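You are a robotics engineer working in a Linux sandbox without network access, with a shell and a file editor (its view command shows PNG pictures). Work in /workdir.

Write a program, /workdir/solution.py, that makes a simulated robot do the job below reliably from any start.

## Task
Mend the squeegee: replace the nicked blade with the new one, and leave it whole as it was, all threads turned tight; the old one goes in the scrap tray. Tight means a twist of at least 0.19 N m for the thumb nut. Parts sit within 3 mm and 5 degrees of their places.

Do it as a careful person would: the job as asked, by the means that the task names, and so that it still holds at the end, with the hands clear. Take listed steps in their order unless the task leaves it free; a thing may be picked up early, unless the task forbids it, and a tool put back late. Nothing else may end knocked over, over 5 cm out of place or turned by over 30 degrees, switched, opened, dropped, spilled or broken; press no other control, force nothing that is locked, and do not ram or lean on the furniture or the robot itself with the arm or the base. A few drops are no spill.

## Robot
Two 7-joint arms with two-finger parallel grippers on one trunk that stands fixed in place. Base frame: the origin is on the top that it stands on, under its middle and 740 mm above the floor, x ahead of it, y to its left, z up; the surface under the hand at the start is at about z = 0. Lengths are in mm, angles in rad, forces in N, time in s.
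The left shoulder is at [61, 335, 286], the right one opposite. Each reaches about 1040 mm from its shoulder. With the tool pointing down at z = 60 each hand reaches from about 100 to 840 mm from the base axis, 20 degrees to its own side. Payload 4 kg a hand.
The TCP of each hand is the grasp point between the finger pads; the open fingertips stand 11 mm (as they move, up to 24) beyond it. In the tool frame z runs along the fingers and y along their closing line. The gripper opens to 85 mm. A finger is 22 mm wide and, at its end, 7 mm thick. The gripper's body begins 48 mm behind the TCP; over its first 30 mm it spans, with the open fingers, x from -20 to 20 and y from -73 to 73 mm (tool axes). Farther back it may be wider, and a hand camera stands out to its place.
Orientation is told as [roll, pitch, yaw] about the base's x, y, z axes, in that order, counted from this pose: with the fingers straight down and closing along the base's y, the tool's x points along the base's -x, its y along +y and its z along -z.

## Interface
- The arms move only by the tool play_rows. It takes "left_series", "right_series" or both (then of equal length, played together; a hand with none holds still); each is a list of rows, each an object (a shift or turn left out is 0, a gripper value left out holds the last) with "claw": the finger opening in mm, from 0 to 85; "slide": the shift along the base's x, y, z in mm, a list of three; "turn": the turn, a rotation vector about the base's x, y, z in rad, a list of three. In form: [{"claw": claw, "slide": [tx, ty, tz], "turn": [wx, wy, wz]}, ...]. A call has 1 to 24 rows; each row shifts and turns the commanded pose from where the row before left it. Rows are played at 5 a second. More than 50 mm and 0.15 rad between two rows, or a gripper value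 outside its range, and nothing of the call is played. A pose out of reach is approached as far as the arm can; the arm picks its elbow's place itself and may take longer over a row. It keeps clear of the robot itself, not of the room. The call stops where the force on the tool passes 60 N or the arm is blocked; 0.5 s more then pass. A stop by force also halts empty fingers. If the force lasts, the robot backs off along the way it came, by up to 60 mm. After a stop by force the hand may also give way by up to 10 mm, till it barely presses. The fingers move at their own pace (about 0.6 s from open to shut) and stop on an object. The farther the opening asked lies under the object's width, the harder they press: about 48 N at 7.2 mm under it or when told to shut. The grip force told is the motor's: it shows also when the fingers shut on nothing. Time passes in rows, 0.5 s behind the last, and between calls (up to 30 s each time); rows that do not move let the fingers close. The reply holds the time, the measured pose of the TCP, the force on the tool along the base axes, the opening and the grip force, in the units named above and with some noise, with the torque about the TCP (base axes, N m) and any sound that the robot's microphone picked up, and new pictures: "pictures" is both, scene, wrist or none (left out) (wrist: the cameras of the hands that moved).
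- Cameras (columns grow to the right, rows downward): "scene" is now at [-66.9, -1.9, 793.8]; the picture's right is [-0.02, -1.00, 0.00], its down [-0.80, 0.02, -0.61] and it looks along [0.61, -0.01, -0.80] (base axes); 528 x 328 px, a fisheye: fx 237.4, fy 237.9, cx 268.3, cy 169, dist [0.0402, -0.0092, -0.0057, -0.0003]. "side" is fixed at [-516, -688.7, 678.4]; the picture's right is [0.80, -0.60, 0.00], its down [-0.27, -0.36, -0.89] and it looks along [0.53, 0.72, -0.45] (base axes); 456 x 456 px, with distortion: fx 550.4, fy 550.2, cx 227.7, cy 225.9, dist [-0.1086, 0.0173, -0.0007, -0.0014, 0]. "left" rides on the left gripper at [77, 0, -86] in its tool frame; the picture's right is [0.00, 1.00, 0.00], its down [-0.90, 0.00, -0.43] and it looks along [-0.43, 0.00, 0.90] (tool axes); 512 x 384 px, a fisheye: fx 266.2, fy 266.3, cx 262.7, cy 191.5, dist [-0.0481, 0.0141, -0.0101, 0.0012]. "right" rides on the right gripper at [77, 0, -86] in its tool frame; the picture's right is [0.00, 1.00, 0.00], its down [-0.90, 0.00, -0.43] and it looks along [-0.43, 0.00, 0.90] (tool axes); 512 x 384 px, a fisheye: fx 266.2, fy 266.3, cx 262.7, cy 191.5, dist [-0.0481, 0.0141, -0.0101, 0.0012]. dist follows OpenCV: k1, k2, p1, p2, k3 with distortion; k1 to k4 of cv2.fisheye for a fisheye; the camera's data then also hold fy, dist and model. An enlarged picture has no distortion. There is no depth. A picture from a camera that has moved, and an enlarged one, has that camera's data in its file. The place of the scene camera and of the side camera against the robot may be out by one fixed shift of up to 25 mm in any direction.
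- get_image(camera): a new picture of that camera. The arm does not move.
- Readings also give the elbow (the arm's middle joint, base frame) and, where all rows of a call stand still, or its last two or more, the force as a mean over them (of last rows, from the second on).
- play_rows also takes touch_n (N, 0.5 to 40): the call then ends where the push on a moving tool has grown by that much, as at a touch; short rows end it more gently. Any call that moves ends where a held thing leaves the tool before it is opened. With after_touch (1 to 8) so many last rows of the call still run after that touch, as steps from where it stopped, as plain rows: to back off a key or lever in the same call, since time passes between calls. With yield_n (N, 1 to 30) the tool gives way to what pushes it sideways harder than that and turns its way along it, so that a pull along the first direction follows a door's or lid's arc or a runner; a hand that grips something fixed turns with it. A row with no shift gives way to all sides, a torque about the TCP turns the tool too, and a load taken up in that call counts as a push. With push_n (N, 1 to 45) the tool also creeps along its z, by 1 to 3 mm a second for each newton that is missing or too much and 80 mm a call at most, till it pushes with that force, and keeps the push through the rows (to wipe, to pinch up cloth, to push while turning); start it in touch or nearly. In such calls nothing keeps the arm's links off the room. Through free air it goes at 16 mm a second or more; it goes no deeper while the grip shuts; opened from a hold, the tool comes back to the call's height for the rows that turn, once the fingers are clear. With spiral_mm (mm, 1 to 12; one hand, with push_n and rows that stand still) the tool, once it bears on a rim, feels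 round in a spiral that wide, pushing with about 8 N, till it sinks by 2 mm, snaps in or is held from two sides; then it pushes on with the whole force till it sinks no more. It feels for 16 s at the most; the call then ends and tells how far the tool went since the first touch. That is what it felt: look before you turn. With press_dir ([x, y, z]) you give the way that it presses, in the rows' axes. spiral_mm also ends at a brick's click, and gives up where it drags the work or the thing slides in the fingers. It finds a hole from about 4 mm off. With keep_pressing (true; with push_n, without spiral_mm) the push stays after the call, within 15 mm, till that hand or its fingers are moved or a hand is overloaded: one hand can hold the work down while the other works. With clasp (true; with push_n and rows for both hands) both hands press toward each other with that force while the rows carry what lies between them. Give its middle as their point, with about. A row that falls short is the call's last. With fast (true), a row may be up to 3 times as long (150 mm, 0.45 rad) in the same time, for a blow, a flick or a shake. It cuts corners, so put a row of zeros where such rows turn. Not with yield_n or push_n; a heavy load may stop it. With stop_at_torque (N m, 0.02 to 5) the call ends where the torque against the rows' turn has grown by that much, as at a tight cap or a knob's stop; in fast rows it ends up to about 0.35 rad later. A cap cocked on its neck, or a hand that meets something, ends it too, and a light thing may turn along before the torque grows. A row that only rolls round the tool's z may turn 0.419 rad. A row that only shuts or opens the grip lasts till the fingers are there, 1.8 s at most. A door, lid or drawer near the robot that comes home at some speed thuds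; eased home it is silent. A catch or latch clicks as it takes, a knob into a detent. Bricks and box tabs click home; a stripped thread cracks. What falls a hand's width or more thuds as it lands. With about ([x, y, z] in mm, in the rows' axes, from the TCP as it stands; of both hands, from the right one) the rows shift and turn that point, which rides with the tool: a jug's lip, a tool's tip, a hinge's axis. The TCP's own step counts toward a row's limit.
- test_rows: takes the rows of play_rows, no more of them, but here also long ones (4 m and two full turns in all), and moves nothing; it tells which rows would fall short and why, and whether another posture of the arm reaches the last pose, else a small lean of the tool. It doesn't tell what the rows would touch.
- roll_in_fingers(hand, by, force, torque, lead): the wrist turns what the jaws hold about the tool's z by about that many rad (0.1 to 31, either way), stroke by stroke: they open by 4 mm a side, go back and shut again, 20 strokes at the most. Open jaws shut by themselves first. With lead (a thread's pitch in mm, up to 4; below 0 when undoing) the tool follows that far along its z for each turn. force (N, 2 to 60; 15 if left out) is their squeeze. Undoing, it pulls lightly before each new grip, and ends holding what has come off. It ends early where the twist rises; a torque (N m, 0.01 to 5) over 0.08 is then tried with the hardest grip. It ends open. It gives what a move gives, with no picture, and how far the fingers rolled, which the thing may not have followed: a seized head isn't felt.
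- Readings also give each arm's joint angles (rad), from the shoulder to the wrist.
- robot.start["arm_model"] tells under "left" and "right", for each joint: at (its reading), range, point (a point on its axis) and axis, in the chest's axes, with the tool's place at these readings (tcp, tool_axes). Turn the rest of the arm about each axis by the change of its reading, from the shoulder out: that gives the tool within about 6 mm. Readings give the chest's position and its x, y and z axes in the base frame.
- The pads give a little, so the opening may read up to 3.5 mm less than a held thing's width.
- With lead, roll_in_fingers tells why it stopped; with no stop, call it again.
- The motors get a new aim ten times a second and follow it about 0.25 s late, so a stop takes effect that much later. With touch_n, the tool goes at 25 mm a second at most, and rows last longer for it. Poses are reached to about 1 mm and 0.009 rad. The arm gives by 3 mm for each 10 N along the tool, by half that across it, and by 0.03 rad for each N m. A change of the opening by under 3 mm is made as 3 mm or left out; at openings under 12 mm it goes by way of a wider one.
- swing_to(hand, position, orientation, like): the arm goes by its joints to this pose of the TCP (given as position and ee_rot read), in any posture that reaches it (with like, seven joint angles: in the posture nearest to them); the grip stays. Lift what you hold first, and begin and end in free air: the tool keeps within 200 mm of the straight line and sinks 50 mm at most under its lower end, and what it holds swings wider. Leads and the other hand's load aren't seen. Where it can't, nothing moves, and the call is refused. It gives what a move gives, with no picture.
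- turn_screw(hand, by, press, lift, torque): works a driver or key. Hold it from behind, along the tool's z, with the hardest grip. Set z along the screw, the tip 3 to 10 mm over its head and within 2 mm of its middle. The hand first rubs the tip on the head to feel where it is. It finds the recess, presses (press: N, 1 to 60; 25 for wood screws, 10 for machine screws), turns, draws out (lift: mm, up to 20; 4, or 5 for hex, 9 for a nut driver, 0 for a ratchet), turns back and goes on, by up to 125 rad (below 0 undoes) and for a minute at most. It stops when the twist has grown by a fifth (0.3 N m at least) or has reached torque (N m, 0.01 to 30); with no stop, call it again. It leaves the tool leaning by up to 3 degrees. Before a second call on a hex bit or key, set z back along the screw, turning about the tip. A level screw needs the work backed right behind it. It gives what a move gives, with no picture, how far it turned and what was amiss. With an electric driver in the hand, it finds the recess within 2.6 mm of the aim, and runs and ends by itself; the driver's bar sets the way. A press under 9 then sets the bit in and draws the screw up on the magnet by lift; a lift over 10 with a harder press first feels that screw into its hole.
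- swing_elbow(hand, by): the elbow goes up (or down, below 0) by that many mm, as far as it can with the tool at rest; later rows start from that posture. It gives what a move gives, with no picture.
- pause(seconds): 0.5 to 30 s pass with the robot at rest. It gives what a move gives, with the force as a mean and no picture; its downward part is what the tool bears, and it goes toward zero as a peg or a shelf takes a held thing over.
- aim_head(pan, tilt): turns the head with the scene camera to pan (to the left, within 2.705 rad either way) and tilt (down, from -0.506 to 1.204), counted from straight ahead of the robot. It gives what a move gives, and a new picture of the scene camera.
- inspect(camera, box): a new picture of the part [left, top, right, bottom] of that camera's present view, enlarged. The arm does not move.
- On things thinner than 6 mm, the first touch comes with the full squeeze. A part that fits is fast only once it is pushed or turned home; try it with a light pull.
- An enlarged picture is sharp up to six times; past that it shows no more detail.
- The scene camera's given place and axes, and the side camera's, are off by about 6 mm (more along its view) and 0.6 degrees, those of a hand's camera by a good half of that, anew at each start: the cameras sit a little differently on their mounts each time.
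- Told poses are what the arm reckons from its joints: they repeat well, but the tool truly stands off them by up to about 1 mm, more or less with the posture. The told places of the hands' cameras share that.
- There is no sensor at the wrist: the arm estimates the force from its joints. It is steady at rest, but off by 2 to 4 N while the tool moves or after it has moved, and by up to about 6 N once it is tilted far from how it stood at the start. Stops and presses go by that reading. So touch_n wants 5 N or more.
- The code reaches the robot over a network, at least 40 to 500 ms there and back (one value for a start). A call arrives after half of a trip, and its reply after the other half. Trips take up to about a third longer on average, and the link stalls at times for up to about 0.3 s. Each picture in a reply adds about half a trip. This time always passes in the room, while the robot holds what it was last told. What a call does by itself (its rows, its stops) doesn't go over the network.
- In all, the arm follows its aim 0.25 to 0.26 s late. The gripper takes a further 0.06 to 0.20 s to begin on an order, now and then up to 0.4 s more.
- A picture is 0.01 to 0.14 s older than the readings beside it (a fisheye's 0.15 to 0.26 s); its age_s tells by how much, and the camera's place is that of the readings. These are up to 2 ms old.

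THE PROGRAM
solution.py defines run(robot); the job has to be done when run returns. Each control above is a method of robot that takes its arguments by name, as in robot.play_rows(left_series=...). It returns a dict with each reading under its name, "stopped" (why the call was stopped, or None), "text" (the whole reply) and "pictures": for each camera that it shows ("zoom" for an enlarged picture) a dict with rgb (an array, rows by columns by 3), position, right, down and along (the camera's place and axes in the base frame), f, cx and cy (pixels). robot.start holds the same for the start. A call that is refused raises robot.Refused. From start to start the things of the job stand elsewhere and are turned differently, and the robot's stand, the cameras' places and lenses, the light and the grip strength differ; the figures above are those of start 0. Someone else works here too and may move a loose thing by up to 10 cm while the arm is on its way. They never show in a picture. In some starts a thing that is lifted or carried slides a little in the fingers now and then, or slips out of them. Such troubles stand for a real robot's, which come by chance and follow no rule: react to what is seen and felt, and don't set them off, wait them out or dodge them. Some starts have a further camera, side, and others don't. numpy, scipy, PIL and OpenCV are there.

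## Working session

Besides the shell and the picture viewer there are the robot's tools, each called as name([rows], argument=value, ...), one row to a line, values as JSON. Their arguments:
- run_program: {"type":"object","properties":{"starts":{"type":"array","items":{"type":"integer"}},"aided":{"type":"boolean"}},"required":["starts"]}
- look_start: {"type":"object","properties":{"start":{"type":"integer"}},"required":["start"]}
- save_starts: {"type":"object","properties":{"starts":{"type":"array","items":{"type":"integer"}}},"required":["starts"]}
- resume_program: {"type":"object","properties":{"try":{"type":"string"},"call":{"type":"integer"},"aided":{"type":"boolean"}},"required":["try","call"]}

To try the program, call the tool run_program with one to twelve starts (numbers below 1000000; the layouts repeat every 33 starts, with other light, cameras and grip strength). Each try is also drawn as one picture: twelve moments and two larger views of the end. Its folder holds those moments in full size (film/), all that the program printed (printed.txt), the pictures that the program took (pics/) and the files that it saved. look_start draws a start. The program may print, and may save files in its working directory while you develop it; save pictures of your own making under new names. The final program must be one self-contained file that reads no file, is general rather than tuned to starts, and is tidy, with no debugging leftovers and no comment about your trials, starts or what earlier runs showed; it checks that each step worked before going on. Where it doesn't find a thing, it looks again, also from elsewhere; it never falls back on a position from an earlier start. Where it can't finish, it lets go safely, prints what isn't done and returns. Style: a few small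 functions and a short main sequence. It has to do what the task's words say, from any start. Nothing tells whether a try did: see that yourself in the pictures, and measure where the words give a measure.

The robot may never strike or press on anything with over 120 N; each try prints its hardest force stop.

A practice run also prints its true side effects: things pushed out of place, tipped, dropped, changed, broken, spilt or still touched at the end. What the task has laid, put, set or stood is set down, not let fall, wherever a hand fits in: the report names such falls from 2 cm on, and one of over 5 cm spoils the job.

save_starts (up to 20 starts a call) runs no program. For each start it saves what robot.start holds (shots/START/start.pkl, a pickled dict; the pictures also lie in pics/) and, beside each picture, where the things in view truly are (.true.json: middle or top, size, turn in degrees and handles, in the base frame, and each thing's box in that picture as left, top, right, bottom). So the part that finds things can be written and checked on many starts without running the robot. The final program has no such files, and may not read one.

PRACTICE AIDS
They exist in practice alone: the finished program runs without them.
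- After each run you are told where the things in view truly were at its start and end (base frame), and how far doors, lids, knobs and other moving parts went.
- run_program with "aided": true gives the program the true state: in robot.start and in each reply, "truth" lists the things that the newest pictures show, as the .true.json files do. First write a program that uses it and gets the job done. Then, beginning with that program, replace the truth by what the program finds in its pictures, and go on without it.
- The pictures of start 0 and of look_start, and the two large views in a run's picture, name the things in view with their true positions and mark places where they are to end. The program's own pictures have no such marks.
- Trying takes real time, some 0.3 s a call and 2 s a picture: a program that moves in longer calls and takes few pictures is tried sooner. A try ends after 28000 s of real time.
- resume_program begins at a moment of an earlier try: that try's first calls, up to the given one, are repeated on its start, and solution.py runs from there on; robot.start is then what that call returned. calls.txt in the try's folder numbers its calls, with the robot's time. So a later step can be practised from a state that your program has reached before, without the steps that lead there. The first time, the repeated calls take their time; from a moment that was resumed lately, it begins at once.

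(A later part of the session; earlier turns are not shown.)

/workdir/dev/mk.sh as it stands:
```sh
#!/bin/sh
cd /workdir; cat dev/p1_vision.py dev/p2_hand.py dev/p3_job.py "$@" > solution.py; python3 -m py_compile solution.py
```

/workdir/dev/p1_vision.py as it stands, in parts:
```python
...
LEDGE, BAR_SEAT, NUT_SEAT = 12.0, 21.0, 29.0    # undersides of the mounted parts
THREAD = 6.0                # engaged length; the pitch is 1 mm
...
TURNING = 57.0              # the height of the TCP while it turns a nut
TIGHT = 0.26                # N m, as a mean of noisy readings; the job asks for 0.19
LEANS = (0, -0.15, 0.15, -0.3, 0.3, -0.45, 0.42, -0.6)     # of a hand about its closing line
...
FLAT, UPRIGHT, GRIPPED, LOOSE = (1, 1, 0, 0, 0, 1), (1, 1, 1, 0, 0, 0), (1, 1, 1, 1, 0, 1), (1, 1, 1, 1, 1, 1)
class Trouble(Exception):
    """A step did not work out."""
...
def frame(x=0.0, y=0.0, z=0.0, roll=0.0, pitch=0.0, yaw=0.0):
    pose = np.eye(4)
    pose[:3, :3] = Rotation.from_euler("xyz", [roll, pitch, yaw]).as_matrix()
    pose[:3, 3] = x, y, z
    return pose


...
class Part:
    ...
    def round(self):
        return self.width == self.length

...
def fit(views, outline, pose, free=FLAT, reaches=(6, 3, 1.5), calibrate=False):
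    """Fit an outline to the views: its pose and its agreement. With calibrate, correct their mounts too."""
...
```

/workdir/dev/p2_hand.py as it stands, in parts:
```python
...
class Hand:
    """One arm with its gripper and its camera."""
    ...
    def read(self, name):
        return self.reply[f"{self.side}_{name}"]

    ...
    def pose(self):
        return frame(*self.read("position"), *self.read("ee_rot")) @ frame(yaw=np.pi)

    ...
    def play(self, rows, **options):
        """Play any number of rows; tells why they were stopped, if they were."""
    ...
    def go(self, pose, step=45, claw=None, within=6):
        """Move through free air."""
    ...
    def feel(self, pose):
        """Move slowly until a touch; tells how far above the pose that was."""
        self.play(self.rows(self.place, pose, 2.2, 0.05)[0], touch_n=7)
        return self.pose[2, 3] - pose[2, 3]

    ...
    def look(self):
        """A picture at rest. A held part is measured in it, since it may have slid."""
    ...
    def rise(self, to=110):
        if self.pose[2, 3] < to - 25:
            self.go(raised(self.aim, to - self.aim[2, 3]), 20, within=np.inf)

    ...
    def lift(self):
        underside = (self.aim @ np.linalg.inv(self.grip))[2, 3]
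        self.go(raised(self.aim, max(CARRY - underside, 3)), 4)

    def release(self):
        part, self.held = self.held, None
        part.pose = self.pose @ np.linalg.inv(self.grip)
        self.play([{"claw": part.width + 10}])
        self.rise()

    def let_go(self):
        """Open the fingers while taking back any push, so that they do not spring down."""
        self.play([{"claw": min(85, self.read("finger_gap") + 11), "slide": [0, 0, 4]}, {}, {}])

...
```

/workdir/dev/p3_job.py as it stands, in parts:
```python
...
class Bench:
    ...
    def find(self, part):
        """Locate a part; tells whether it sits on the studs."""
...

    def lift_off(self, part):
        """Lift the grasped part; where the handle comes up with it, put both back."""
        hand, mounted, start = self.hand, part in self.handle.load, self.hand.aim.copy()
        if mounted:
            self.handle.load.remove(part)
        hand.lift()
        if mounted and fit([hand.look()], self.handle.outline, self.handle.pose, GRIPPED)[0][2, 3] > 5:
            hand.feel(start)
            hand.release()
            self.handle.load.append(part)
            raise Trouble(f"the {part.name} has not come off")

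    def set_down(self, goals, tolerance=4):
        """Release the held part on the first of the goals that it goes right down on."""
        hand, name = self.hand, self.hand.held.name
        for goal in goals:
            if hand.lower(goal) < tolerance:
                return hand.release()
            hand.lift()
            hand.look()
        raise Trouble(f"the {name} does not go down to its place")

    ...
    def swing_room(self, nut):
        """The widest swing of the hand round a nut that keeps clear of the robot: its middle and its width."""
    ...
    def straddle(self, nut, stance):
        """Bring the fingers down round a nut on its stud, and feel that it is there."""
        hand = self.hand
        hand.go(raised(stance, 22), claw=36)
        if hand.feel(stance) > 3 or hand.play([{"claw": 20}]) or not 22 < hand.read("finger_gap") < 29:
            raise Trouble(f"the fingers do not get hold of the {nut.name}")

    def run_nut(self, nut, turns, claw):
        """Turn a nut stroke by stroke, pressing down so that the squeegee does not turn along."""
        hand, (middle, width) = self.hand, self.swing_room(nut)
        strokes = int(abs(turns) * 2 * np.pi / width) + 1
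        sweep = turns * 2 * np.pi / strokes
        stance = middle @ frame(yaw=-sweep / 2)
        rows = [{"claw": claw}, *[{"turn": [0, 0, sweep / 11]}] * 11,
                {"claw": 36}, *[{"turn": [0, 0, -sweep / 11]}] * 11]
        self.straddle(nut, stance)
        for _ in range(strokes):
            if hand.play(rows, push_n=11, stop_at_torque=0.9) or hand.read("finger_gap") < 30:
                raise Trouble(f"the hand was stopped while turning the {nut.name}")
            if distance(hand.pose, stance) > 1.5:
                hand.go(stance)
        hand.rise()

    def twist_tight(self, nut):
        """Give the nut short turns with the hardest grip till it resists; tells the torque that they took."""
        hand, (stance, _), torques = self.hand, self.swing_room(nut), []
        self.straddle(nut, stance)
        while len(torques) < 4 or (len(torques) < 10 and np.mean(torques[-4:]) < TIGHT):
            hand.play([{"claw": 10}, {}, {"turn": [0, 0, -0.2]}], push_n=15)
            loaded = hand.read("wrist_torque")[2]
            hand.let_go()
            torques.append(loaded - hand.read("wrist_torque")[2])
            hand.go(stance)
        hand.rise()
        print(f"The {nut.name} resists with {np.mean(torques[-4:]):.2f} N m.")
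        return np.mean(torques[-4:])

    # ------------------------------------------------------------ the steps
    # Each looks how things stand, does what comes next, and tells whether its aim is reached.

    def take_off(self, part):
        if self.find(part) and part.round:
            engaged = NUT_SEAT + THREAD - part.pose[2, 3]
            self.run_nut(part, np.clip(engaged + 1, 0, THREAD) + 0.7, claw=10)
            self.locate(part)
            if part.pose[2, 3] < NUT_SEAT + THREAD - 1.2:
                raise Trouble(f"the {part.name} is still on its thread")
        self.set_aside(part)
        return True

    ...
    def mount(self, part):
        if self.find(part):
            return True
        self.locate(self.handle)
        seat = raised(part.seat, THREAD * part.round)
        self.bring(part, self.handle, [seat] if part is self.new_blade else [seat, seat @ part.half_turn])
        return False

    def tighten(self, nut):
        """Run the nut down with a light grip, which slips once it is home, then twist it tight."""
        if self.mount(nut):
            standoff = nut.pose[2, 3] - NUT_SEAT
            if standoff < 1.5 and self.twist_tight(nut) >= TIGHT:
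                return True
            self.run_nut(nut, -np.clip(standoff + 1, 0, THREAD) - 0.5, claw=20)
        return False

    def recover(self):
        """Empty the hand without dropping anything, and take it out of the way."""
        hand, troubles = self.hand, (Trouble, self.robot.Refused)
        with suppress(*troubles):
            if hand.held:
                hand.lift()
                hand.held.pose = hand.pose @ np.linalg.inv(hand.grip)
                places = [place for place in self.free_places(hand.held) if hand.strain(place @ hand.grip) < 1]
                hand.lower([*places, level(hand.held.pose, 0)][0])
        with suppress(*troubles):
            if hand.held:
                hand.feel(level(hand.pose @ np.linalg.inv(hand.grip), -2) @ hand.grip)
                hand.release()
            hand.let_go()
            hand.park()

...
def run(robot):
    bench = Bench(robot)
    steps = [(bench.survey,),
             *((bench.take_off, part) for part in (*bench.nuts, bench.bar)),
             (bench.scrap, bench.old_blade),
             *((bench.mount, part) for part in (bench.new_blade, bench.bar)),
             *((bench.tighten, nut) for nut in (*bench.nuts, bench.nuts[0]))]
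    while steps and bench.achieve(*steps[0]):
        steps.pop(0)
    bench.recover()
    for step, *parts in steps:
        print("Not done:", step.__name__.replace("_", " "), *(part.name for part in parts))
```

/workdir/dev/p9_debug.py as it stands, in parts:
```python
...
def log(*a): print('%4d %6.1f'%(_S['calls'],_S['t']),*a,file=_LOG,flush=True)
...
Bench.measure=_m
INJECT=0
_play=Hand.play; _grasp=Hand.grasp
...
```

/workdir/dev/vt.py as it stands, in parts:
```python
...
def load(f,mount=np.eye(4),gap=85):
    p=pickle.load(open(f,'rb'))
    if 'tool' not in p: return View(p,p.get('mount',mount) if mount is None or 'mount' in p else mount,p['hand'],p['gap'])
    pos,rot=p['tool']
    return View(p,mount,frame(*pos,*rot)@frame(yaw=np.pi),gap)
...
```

```bash
cd /workdir/dev; cat > e11.py <<'E'

def experiment(robot):
    side=min(('left','right'),key=lambda s:robot.start[s+'_position'][2]); h=Hand(robot,side)
    def tr():
        T=robot.get_image(camera=side)['truth']
        print('   ',[(t['name'][:4],[int(v) for v in t['centre']],int(t['yaw'])) for t in T if t['name'] in('thumb nut','squeegee handle')])
    tr()
    for by,force,tq in [(12,15,0.12),(3,15,0.2),(3,15,0.3),(3,15,0.3),(3,15,0.4),(3,15,0.5)]:
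        r=robot.roll_in_fingers(hand=side,by=by,force=force,lead=1.0,torque=tq)
        print(by,force,tq,'t',r['time'],r[side+'_position'],r[side+'_ee_rot'],r[side+'_finger_gap'],{k:v for k,v in r.items() if k not in robot.start and 'mean' not in k and k!='truth'},r['stopped']); tr()
E
./mk.sh dev/p9_debug.py dev/e11.py
```

```text
(no output)
```

resume_program(try="019_start16", call=352, aided=true)

```text
start 16: the program ran to its end; ended at 1133 s after 13 calls; force stops 0; side effects: none; picture: runs/020_start16/film.png
truly, at the start (base frame, mm): squeegee handle middle [301.0, 48.0, 18.0], turned -17.0 degrees; new blade middle [307.0, 305.0, 17.0], turned -100.0 degrees; clamp bar middle [291.0, 16.0, 25.0], turned -17.0 degrees; thumb nut middle [232.0, 35.0, 36.0], turned -17.0 degrees; thumb nut middle [351.0, -2.0, 36.0], turned -17.0 degrees; nicked blade middle [288.0, 4.0, 16.0], turned -17.0 degrees; scrap top [301.0, -349.0, 4.0], turned -112.0 degrees; leaflet middle [544.0, -46.0, 133.0], turned -93.0 degrees; scrap tray middle [301.0, -349.0, 15.0], turned -112.0 degrees; screen ink pot middle [620.0, -488.0, 65.0], turned -102.0 degrees; blade rest middle [307.0, 305.0, 6.0], turned -100.0 degrees
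truly, at the end (base frame, mm): squeegee handle middle [413.0, 44.0, 18.0], turned -114.0 degrees; new blade middle [371.0, 62.0, 16.0], turned -114.0 degrees; clamp bar middle [383.0, 58.0, 25.0], turned -114.0 degrees; thumb nut middle [158.0, -48.0, 8.0], turned -103.0 degrees; thumb nut middle [358.0, 1.0, 36.0], turned 68.0 degrees; nicked blade middle [299.0, -350.0, 9.0], turned 67.0 degrees; scrap top [301.0, -349.0, 4.0], turned -112.0 degrees; leaflet middle [626.0, -84.0, 133.0], turned -106.0 degrees; blade rest middle [307.0, 305.0, 6.0], turned -100.0 degrees; cloud piece middle [344.0, -883.0, 12.0], turned -78.0 degrees; scrap tray middle [301.0, -349.0, 15.0], turned -112.0 degrees; headland piece middle [232.0, -875.0, 12.0], turned -73.0 degrees; relief ink tin middle [620.0, -712.0, 35.0], turned -84.0 degrees; sky piece middle [330.0, -1004.0, 12.0], turned -99.0 degrees; hull piece middle [220.0, -1012.0, 12.0], turned -104.0 degrees; relief ink tin middle [640.0, -832.0, 28.0], turned -67.0 degrees
    [('sque', [303, 48, 18], -16), ('thum', [172, -65, 8], -131), ('thum', [353, -1, 37], 149)]
12 15 0.12 t 1022.9 [353.5, -0.2, 56.3] [-0.007, -0.002, -0.131] 38.0 {'fingers rolled': 4.869, 'strokes': 3} the twist at the wrist rose to the torque asked for
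    [('sque', [306, 51, 18], -19), ('thum', [172, -65, 8], -131), ('thum', [353, 0, 36], -170)]
3 15 0.2 t 1045.5 [355.1, -0.3, 55.9] [0.0, -0.005, 0.38] 37.7 {'fingers rolled': 1.222, 'strokes': 3} the twist at the wrist rose to the torque asked for
    [('sque', [401, 52, 18], -104), ('thum', [172, -65, 8], -131), ('thum', [354, 0, 36], 97)]
3 15 0.3 t 1057.3 [354.7, -0.6, 55.5] [0.004, -0.005, 0.337] 37.7 {'fingers rolled': 0.017, 'strokes': 2} the twist at the wrist rose to the torque asked for
    [('sque', [404, 49, 18], -108), ('thum', [172, -65, 8], -131), ('thum', [354, 0, 36], 94)]
3 15 0.3 t 1069.7 [354.6, 0.1, 55.4] [0.004, -0.007, 0.087] 37.7 {'fingers rolled': 0.035, 'strokes': 2} the twist at the wrist rose to the torque asked for
    [('sque', [408, 43, 18], -115), ('thum', [172, -65, 8], -131), ('thum', [352, 0, 36], 80)]
3 15 0.4 t 1108.0 [355.1, 0.1, 54.9] [0.007, -0.002, -0.813] 37.7 {'fingers rolled': 3.002, 'strokes': 6} None
    [('sque', [292, -28, 18], 51), ('thum', [172, -65, 8], -131), ('thum', [357, 0, 36], -126)]
3 15 0.5 t 1132.9 [357.8, 0.9, 54.6] [0.002, -0.002, -0.667] 37.7 {'fingers rolled': 3.002, 'strokes': 3} None
    [('sque', [413, 44, 18], -114), ('thum', [158, -48, 8], -103), ('thum', [358, 1, 36], 68)]
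```

```bash
cd /workdir/dev; cat > e11.py <<'E'

def experiment(robot):
    side=min(('left','right'),key=lambda s:robot.start[s+'_position'][2]); h=Hand(robot,side)
    T=robot.get_image(camera=side)['truth']; print([t for t in T if t['name']=='thumb nut'][-1])
    def st():
        T=h.reply['truth']; H=[t for t in T if t['name']=='squeegee handle'][0]
        n=min((t for t in T if t['name']=='thumb nut'),key=lambda t:np.linalg.norm(t['centre']-h.pose[:3,3]))
        return [(n['yaw']-H['yaw'])%360,H['yaw'],100*h.read('wrist_torque')[2],h.read('grasp_force'),h.pose[2,3],np.degrees(h.read('ee_rot')[2])]
    def series(n,step,**o):
        R=[]
        for i in range(n):
            s=h.play([{'turn':[0,0,-step]}],**o); R.append(st())
            if s: print(s)
        R=np.array(R)
        for k,name in enumerate(('rel','H','T','g','z')): print(name,' '.join('%d'%round(v) for v in R[:,k][::1 if k in(0,2,3) else 5]))
    h.play([{'claw':20}]+[{'turn':[0,0,-0.4]}]*10+[{'claw':36}]+[{'turn':[0,0,0.41]}]*11,push_n=11)
    series(6,0.06)
    h.play([{'claw':10},{}])
    series(52,0.09,push_n=22)
    h.let_go(); series(4,0.03)
E
./mk.sh dev/p9_debug.py dev/e11.py
```

```text
(no output)
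```

resume_program(try="019_start16", call=352, aided=true)

```text
start 16: the program ran to its end; ended at 1077 s after 66 calls; force stops 0; side effects: none; picture: runs/021_start16/film.png
truly, at the start (base frame, mm): squeegee handle middle [301.0, 48.0, 18.0], turned -17.0 degrees; new blade middle [307.0, 305.0, 17.0], turned -100.0 degrees; clamp bar middle [291.0, 16.0, 25.0], turned -17.0 degrees; thumb nut middle [232.0, 35.0, 36.0], turned -17.0 degrees; thumb nut middle [351.0, -2.0, 36.0], turned -17.0 degrees; nicked blade middle [288.0, 4.0, 16.0], turned -17.0 degrees; scrap top [301.0, -349.0, 4.0], turned -112.0 degrees; leaflet middle [544.0, -46.0, 133.0], turned -93.0 degrees; scrap tray middle [301.0, -349.0, 15.0], turned -112.0 degrees; screen ink pot middle [620.0, -488.0, 65.0], turned -102.0 degrees; blade rest middle [307.0, 305.0, 6.0], turned -100.0 degrees
truly, at the end (base frame, mm): squeegee handle middle [333.0, 57.0, 18.0], turned -27.0 degrees; new blade middle [312.0, 15.0, 16.0], turned -27.0 degrees; clamp bar middle [318.0, 27.0, 25.0], turned -27.0 degrees; thumb nut middle [172.0, -65.0, 8.0], turned -131.0 degrees; thumb nut middle [373.0, -1.0, 36.0], turned 169.0 degrees; nicked blade middle [299.0, -350.0, 9.0], turned 67.0 degrees; scrap top [301.0, -349.0, 4.0], turned -112.0 degrees; leaflet middle [545.0, -46.0, 133.0], turned -93.0 degrees; blade rest middle [307.0, 305.0, 6.0], turned -100.0 degrees; cloud piece middle [344.0, -883.0, 12.0], turned -78.0 degrees; scrap tray middle [301.0, -349.0, 15.0], turned -112.0 degrees; headland piece middle [232.0, -875.0, 12.0], turned -73.0 degrees; relief ink tin middle [620.0, -712.0, 35.0], turned -84.0 degrees; sky piece middle [330.0, -1004.0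, 12.0], turned -99.0 degrees; hull piece middle [220.0, -1012.0, 12.0], turned -104.0 degrees; relief ink tin middle [640.0, -832.0, 28.0], turned -67.0 degrees
{'name': 'thumb nut', 'centre': [353.0, -1.0, 37.0], 'size': [26.0, 26.0, 15.0], 'yaw': 149.0, 'tilt': 0, 'foot_top_z': [30.0, 45.0]}
rel 294 294 294 294 294 294
H -17 -17
T -3 -12 -3 -5 -11 -4
g 0 0 0 0 0 0
z 58 57
stopped in row 1 (left hand): the held thing left the tool; the commanded pose is now the measured one
rel 288 283 277 273 267 262 257 251 246 240 238 233 228 223 218 213 208 204 204 203 203 203 203 202 202 202 202 202 202 202 202 202 199 196 195 195 194 194 194 194 195 194 194 195 195 194 196 196 196 196 196 196
H -16 -16 -17 -17 -17 -17 -17 -17 -23 -27 -27
T 0 2 -4 -13 -16 -13 -14 -11 -15 -11 -8 -7 5 17 20 14 13 19 20 17 22 31 55 45 35 36 24 20 43 51 44 33 22 10 6 43 57 68 47 32 36 60 43 16 18 5 -26 -12 16 -2 26 -11
g 41 41 40 40 40 40 40 40 40 41 41 41 41 41 41 41 41 40 40 40 41 40 41 41 41 41 41 41 41 41 40 41 41 41 40 40 41 41 41 41 41 41 41 41 41 41 36 31 28 10 5 0
z 57 57 56 56 53 52 53 52 53 53 53
rel 196 196 196 196
H -27
T -18 -18 -13 -14
g 0 0 0 0
z 57
```

```bash
cd /workdir/runs; cat > ../dev/rel.py <<'E'
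import sys,glob,pickle,numpy as np
for d in sys.argv[1:]:
    out={'first nut':[],'second nut':[]}
    for f in sorted(glob.glob(d+'/m*.pkl')):
        m=pickle.load(open(f,'rb'))
        if 'nut' not in m['part'] or m['result'][0]<0.6 or m['result'][1][2,3]<20: continue
        T=m['truth']; H=[t for t in T if t['name'] in('squeegee handle','clamp bar')]
        n=min((t for t in T if t['name']=='thumb nut'),key=lambda t:np.linalg.norm(t['centre']-m['result'][1][:3,3]))
        out[m['part']].append('%d@%d(%.1f)'%((n['yaw']-H[0]['yaw'])%360 if H else -1,n['centre'][2],m['result'][1][2,3]-29))
    print(d[4:],' | '.join(' '.join(v) for v in out.values()))
E
python3 ../dev/rel.py 019_start{1,9,10,11,12,13,14,15,16,19}
```

```text
start1 0@36(-0.1) 236@42(6.0) 224@42(5.7) 181@36(0.3) 157@36(-0.1) 146@36(-0.1) 146@36(0.0) | 0@36(0.0) 246@42(5.9) 252@42(6.2) 210@36(0.2)
start9 0@36(0.3) 236@42(6.3) 233@42(6.4) 201@36(0.5) 200@36(0.0) | 0@36(0.3) 230@42(6.4) 225@42(6.7) 174@36(0.0)
start10 0@36(0.4) 248@42(5.6) 247@42(6.6) 206@36(-0.0) 207@36(0.8) 165@36(0.2) 159@36(0.6) | 0@36(0.4) 237@42(6.2) 234@42(6.4) 192@36(0.5) 177@36(0.4)
start11 0@36(0.4) 249@42(6.2) 248@42(6.1) 213@36(-0.3) 215@36(0.4) | 1@36(-0.1) 231@42(6.2) 228@42(6.1) 181@36(0.0) 157@36(0.3) 151@36(0.8) 143@36(0.1)
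start12 0@36(0.3) 247@42(6.0) 247@42(5.7) 206@36(0.3) 206@36(0.1) | 0@36(-0.4) 238@42(5.7) 238@42(6.7) 202@36(0.2)
start13 0@36(0.0) 239@42(6.6) 238@42(6.7) 198@36(0.4) 198@36(0.3) | 0@36(-0.1) 244@42(6.4) 244@42(6.8) 196@36(0.2)
start14 0@36(0.1) 250@42(6.2) 251@42(6.6) 211@36(0.5) 212@36(1.1) | 0@36(-0.2) 249@42(6.2) 252@42(6.9) 207@36(0.7) 183@36(1.1)
start15 0@36(0.0) 231@42(6.3) 230@42(6.2) 196@36(0.1) 170@36(0.0) 159@36(-0.5) 159@36(0.4) | 0@36(0.6) 249@42(6.2) 249@42(5.9) 210@36(0.0)
start16 0@36(-0.0) 230@42(6.2) 219@42(6.1) 180@36(0.1) 159@36(-0.5) 156@36(-0.1) 156@36(-0.2) | 0@36(-0.1) 246@42(6.0) 248@42(6.3) 203@36(0.3)
start19 0@36(-0.7) 236@42(5.5) 233@42(6.8) 192@36(0.6) 192@36(0.7) | 0@36(-0.7) 249@42(5.4) 249@42(6.9) 199@36(0.7)
```

```bash
cd /workdir/runs; cat > ../dev/flip.py <<'E'
import sys,re,numpy as np
for d in sys.argv[1:]:
    last={}; n=0; out=[]; tot=0
    for l in open(d+'/log.txt'):
        m=re.search(r"\. ([lr]) \d+ (\{.*?\})? \[(.*?)\].* j \[(.*?)\]",l)
        if 'swing [' in l:
            g=re.findall(r'\[(.*?)\]',l); p=np.array(g[0].split(','),float); last['l' if p[1]>0 else 'r']=(p,np.array(g[1].split(','),float)[[0,1,2,6]])
        if not m: continue
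        p=np.array(m[3].split(','),float); j=np.array(m[4].split(),float); tot+=1; n+=abs(j[2])>1.5
        if m[1] in last and abs(j[2])>1.5 and abs(last[m[1]][1][2])<=1.5: out.append('%s %s %s j%s->%s j%s'%(l.split()[0],m[1],last[m[1]][0].astype(int),last[m[1]][1][:3].round(1),p.astype(int),j[:3]))
        last[m[1]]=(p,j)
    print(d,n,'/',tot); print('\n'.join('   '+' '.join(o.split()) for o in out[:4]))
E
python3 ../dev/flip.py 019_start{0,1,9,10,14,19}; python3 - <<'E'
import pickle
s=pickle.load(open('/workdir/shots/0/start.pkl','rb'))
m=s['arm_model']['left']
print(type(m), m.keys() if isinstance(m,dict) else len(m))
for j in (m['joints'] if isinstance(m,dict) and 'joints' in m else []): print(j)
E
```

```text
019_start0 218 / 428
   36 r [227 147 200] j[ 0.6 0.9 -1.3]->[ 308 -497 292] j[-1.8 0.5 -1.8]
   54 l [250 501 250] j[ 0.4 -0.1 1. ]->[231 535 144] j[ 1.2 -0.4 1.9]
   276 l [158 -79 198] j[ 1.3 0.4 -0.1]->[340 739 329] j[ 1.6 -0.6 2.2]
   402 l [170 212 200] j[1.4 0. 0.5]->[340 739 329] j[ 1.6 -0.6 2.2]
019_start1 1 / 372
   35 r [294 -4 144] j[ 0.1 1. -1.5]->[293 -4 199] j[ 0.1 0.9 -1.6]
019_start9 1 / 300
   37 l [334 122 200] j[1.5 0.3 1.1]->[340 739 330] j[ 1.5 -0.7 1.8]
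019_start10 64 / 432
   40 r [ 340 -740 330] j[-1.3 0.5 -0.5]->[219 -77 144] j[-1.2 -0.6 -1.7]
   102 r [ 289 -138 110] j[-1.5 -1. -1.5]->[ 274 -137 95] j[-1.5 -0.8 -1.7]
019_start14 84 / 435
   52 l [213 476 249] j[ 0.3 -0.3 0.8]->[184 500 144] j[ 0.9 -0.3 1.6]
   61 r [ 340 -737 328] j[-1.2 0.5 -0.4]->[192 211 144] j[-1.4 -0.9 -2.2]
   382 r [ 188 -105 145] j[ 0. 0.5 -1.3]->[ 188 -106 199] j[-0.2 0.4 -1.6]
019_start19 1 / 307
   21 l [254 -74 200] j[1.6 0.5 0.7]->[338 741 327] j[ 1.5 -0.8 1.6]
<class 'dict'> dict_keys(['at', 'range', 'point', 'axis', 'slides', 'tcp', 'tool_axes'])
```

```bash
cd /workdir/dev; cat > ed.py <<'E'
class F:
    def __init__(s,f): s.f='/workdir/dev/'+f; s.s=open(s.f).read()
    def __enter__(s): return s
    def __exit__(s,t,*a):
        if t is None: open(s.f,'w').write(s.s)
    def sub(s,a,b,new):
        i=s.s.index(a); j=s.s.index(b,i) if b else len(s.s); s.s=s.s[:i]+new+s.s[j:]
    def rep(s,a,b):
        assert s.s.count(a)==1,(a,s.s.count(a)); s.s=s.s.replace(a,b)
E
python3 - <<'E'
from ed import F
with F('p3_job.py') as f:
    f.sub("    def lift_off(","    def set_down(",'''    def lift_off(self, part):
        """Lift the grasped part; where the handle comes up with a nut, put both back."""
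        hand, handle = self.hand, self.handle
        start, screwed = hand.aim.copy(), part.round and part in handle.load
        handle.load = [other for other in handle.load if other is not part]
        hand.lift()
        if screwed and fit([hand.look()], handle.outline, handle.pose, GRIPPED)[0][2, 3] > 5:
            hand.feel(start)
            hand.release()
            handle.load.append(part)
            raise Trouble(f"the {part.name} has not come off")

''')
    f.rep("def run_nut(self, nut, turns, claw):","def run_nut(self, nut, turns):")
    f.rep('rows = [{"claw": claw}, *','rows = [{"claw": 10}, *')
    f.rep("+ 0.7, claw=10)","+ 0.7)")
    f.sub("    def twist_tight(","    # ------------------------------------------------------------ the steps",'''    def twist_tight(self, nut):
        """Give the nut short turns with the hardest grip till it resists; tells the torque that they took."""
        hand, (middle, _), torques = self.hand, self.swing_room(nut), [0] * 5
        self.straddle(nut, middle)
        while len(torques) < 35 and np.median(torques[-5:]) < TIGHT:
            hand.play([{"claw": 10}, {}, *[{"turn": [0, 0, -0.25]}] * 2], push_n=11)
            loaded = hand.read("wrist_torque")[2]
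            hand.let_go()
            torques.append(loaded - hand.read("wrist_torque")[2])
            hand.go(middle @ frame(yaw=len(torques) % 5 * 0.16))    # a new hold on the knurl each time
        hand.rise()
        return np.median(torques[-5:])

''')
    f.sub("    def tighten(","    def recover(",'''    def tighten(self, nut):
        if not self.mount(nut):
            return False
        free_turns = min(nut.pose[2, 3] - NUT_SEAT - 1, THREAD - 0.4)
        if free_turns > 0.3:
            self.run_nut(nut, -free_turns)
        torque = self.twist_tight(nut)
        print(f"The {nut.name} resists with {torque:.2f} N m.")
        return torque >= TIGHT and self.find(nut) and nut.pose[2, 3] < NUT_SEAT + 1.5

''')
    f.rep("for nut in (*bench.nuts, bench.nuts[0]))]","for nut in bench.nuts)]")
with F('p1_vision.py') as f:
    f.rep("TIGHT = 0.26                # N m, as a mean of noisy readings","TIGHT = 0.25                # N m, as the median of noisy readings")
with F('p9_debug.py') as f:
    f.rep("INJECT=0","INJECT=0.45")
E
./mk.sh dev/p9_debug.py; cd ../runs; for s in 0 19; do n=$(grep 'not in the fingers' 019_start$s/log.txt | awk '{print $1}'); awk -v n=$n '$1>=n-1 && $1<=n+25' 019_start$s/log.txt | grep -E 'TRUE|measure|spot|TROUBLE' | sed 's/  */ /g' | cut -c1-150 | head -8; done
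```

```text
 353 890.9 TRUE new blade 343,546,4 y-35 t0
 354 892.1 TRUE new blade 359,541,4 y-37 t0
 354 892.1 !!! TROUBLE grasp the new blade is not in the fingers
 355 893.3 TRUE new blade 351,543,4 y-35 t0
 356 895.7 TRUE new blade 351,542,5 y-35 t0
 365 913.5 measure new blade [347.9 462.3 0.0 0.0 0.0 -34.2] -> (0.21,[346.2 461.7 4.8 1.6 0.0 -35.1],[-1.9 1.3 -1.9 -0.3 0.0 -0.1]) 
 368 917.4 spot v071 new blade [347.9 462.3] 250.00 -> ((0.81,[363.7 534.2 0.0 0.0 0.0 -36.0]),(0.72,[365.7 532.7 13.0 0.0 0.0 -36.0]),(0.60,[363.3 52
 374 925.9 measure new blade [363.7 534.2 0.0 0.0 0.0 -36.0] -> (1.01,[360.8 534.2 0.5 -0.0 -0.0 -35.4],[-1.9 1.3 -1.9 -0.3 0.0 -0.1]) 
 270 816.7 TRUE new blade 142,154,51 y0 t0
 271 818.5 . r 19 [172.1, 90.8, 67.7] [0.0, 0.004, -1.454] F [-0.4, 0.3, 1.8] Tz -0.04 gap 37.7 0.0 j [ 1.1 0.7 -0.3 0.1] stopped in row 5 (right hand
 271 818.5 TRUE new blade 217,104,5 y-29 t0
 271 818.5 !!! TROUBLE bring the new blade is not in the fingers
 280 840.6 measure new blade [184.2 92.7 0.0 0.0 0.0 6.8] -> (0.23,[154.3 93.5 8.5 4.2 0.0 -176.4],[0.3 1.5 -1.5 -0.4 0.2 -0.4]) 
 283 846.4 spot v063 new blade [184.2 92.7] 250.00 -> ((0.80,[228.7 98.8 0.0 0.0 0.0 -30.0]),(0.72,[229.6 102.5 13.0 0.0 0.0 -28.0]),(0.58,[224.0 95.7
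 289 857.5 measure new blade [228.7 98.8 0.0 0.0 0.0 -30.0] -> (1.01,[227.9 97.8 -0.1 -0.0 0.0 -29.2],[0.3 1.5 -1.5 -0.4 0.2 -0.4]) 
 295 869.5 measure handle [311.0 -74.2 0.0 0.0 0.0 25.9] -> (0.98,[310.9 -74.4 0.0 0.0 0.0 25.9],[0.3 1.5 -1.5 -0.4 0.2 -0.4]) 
```

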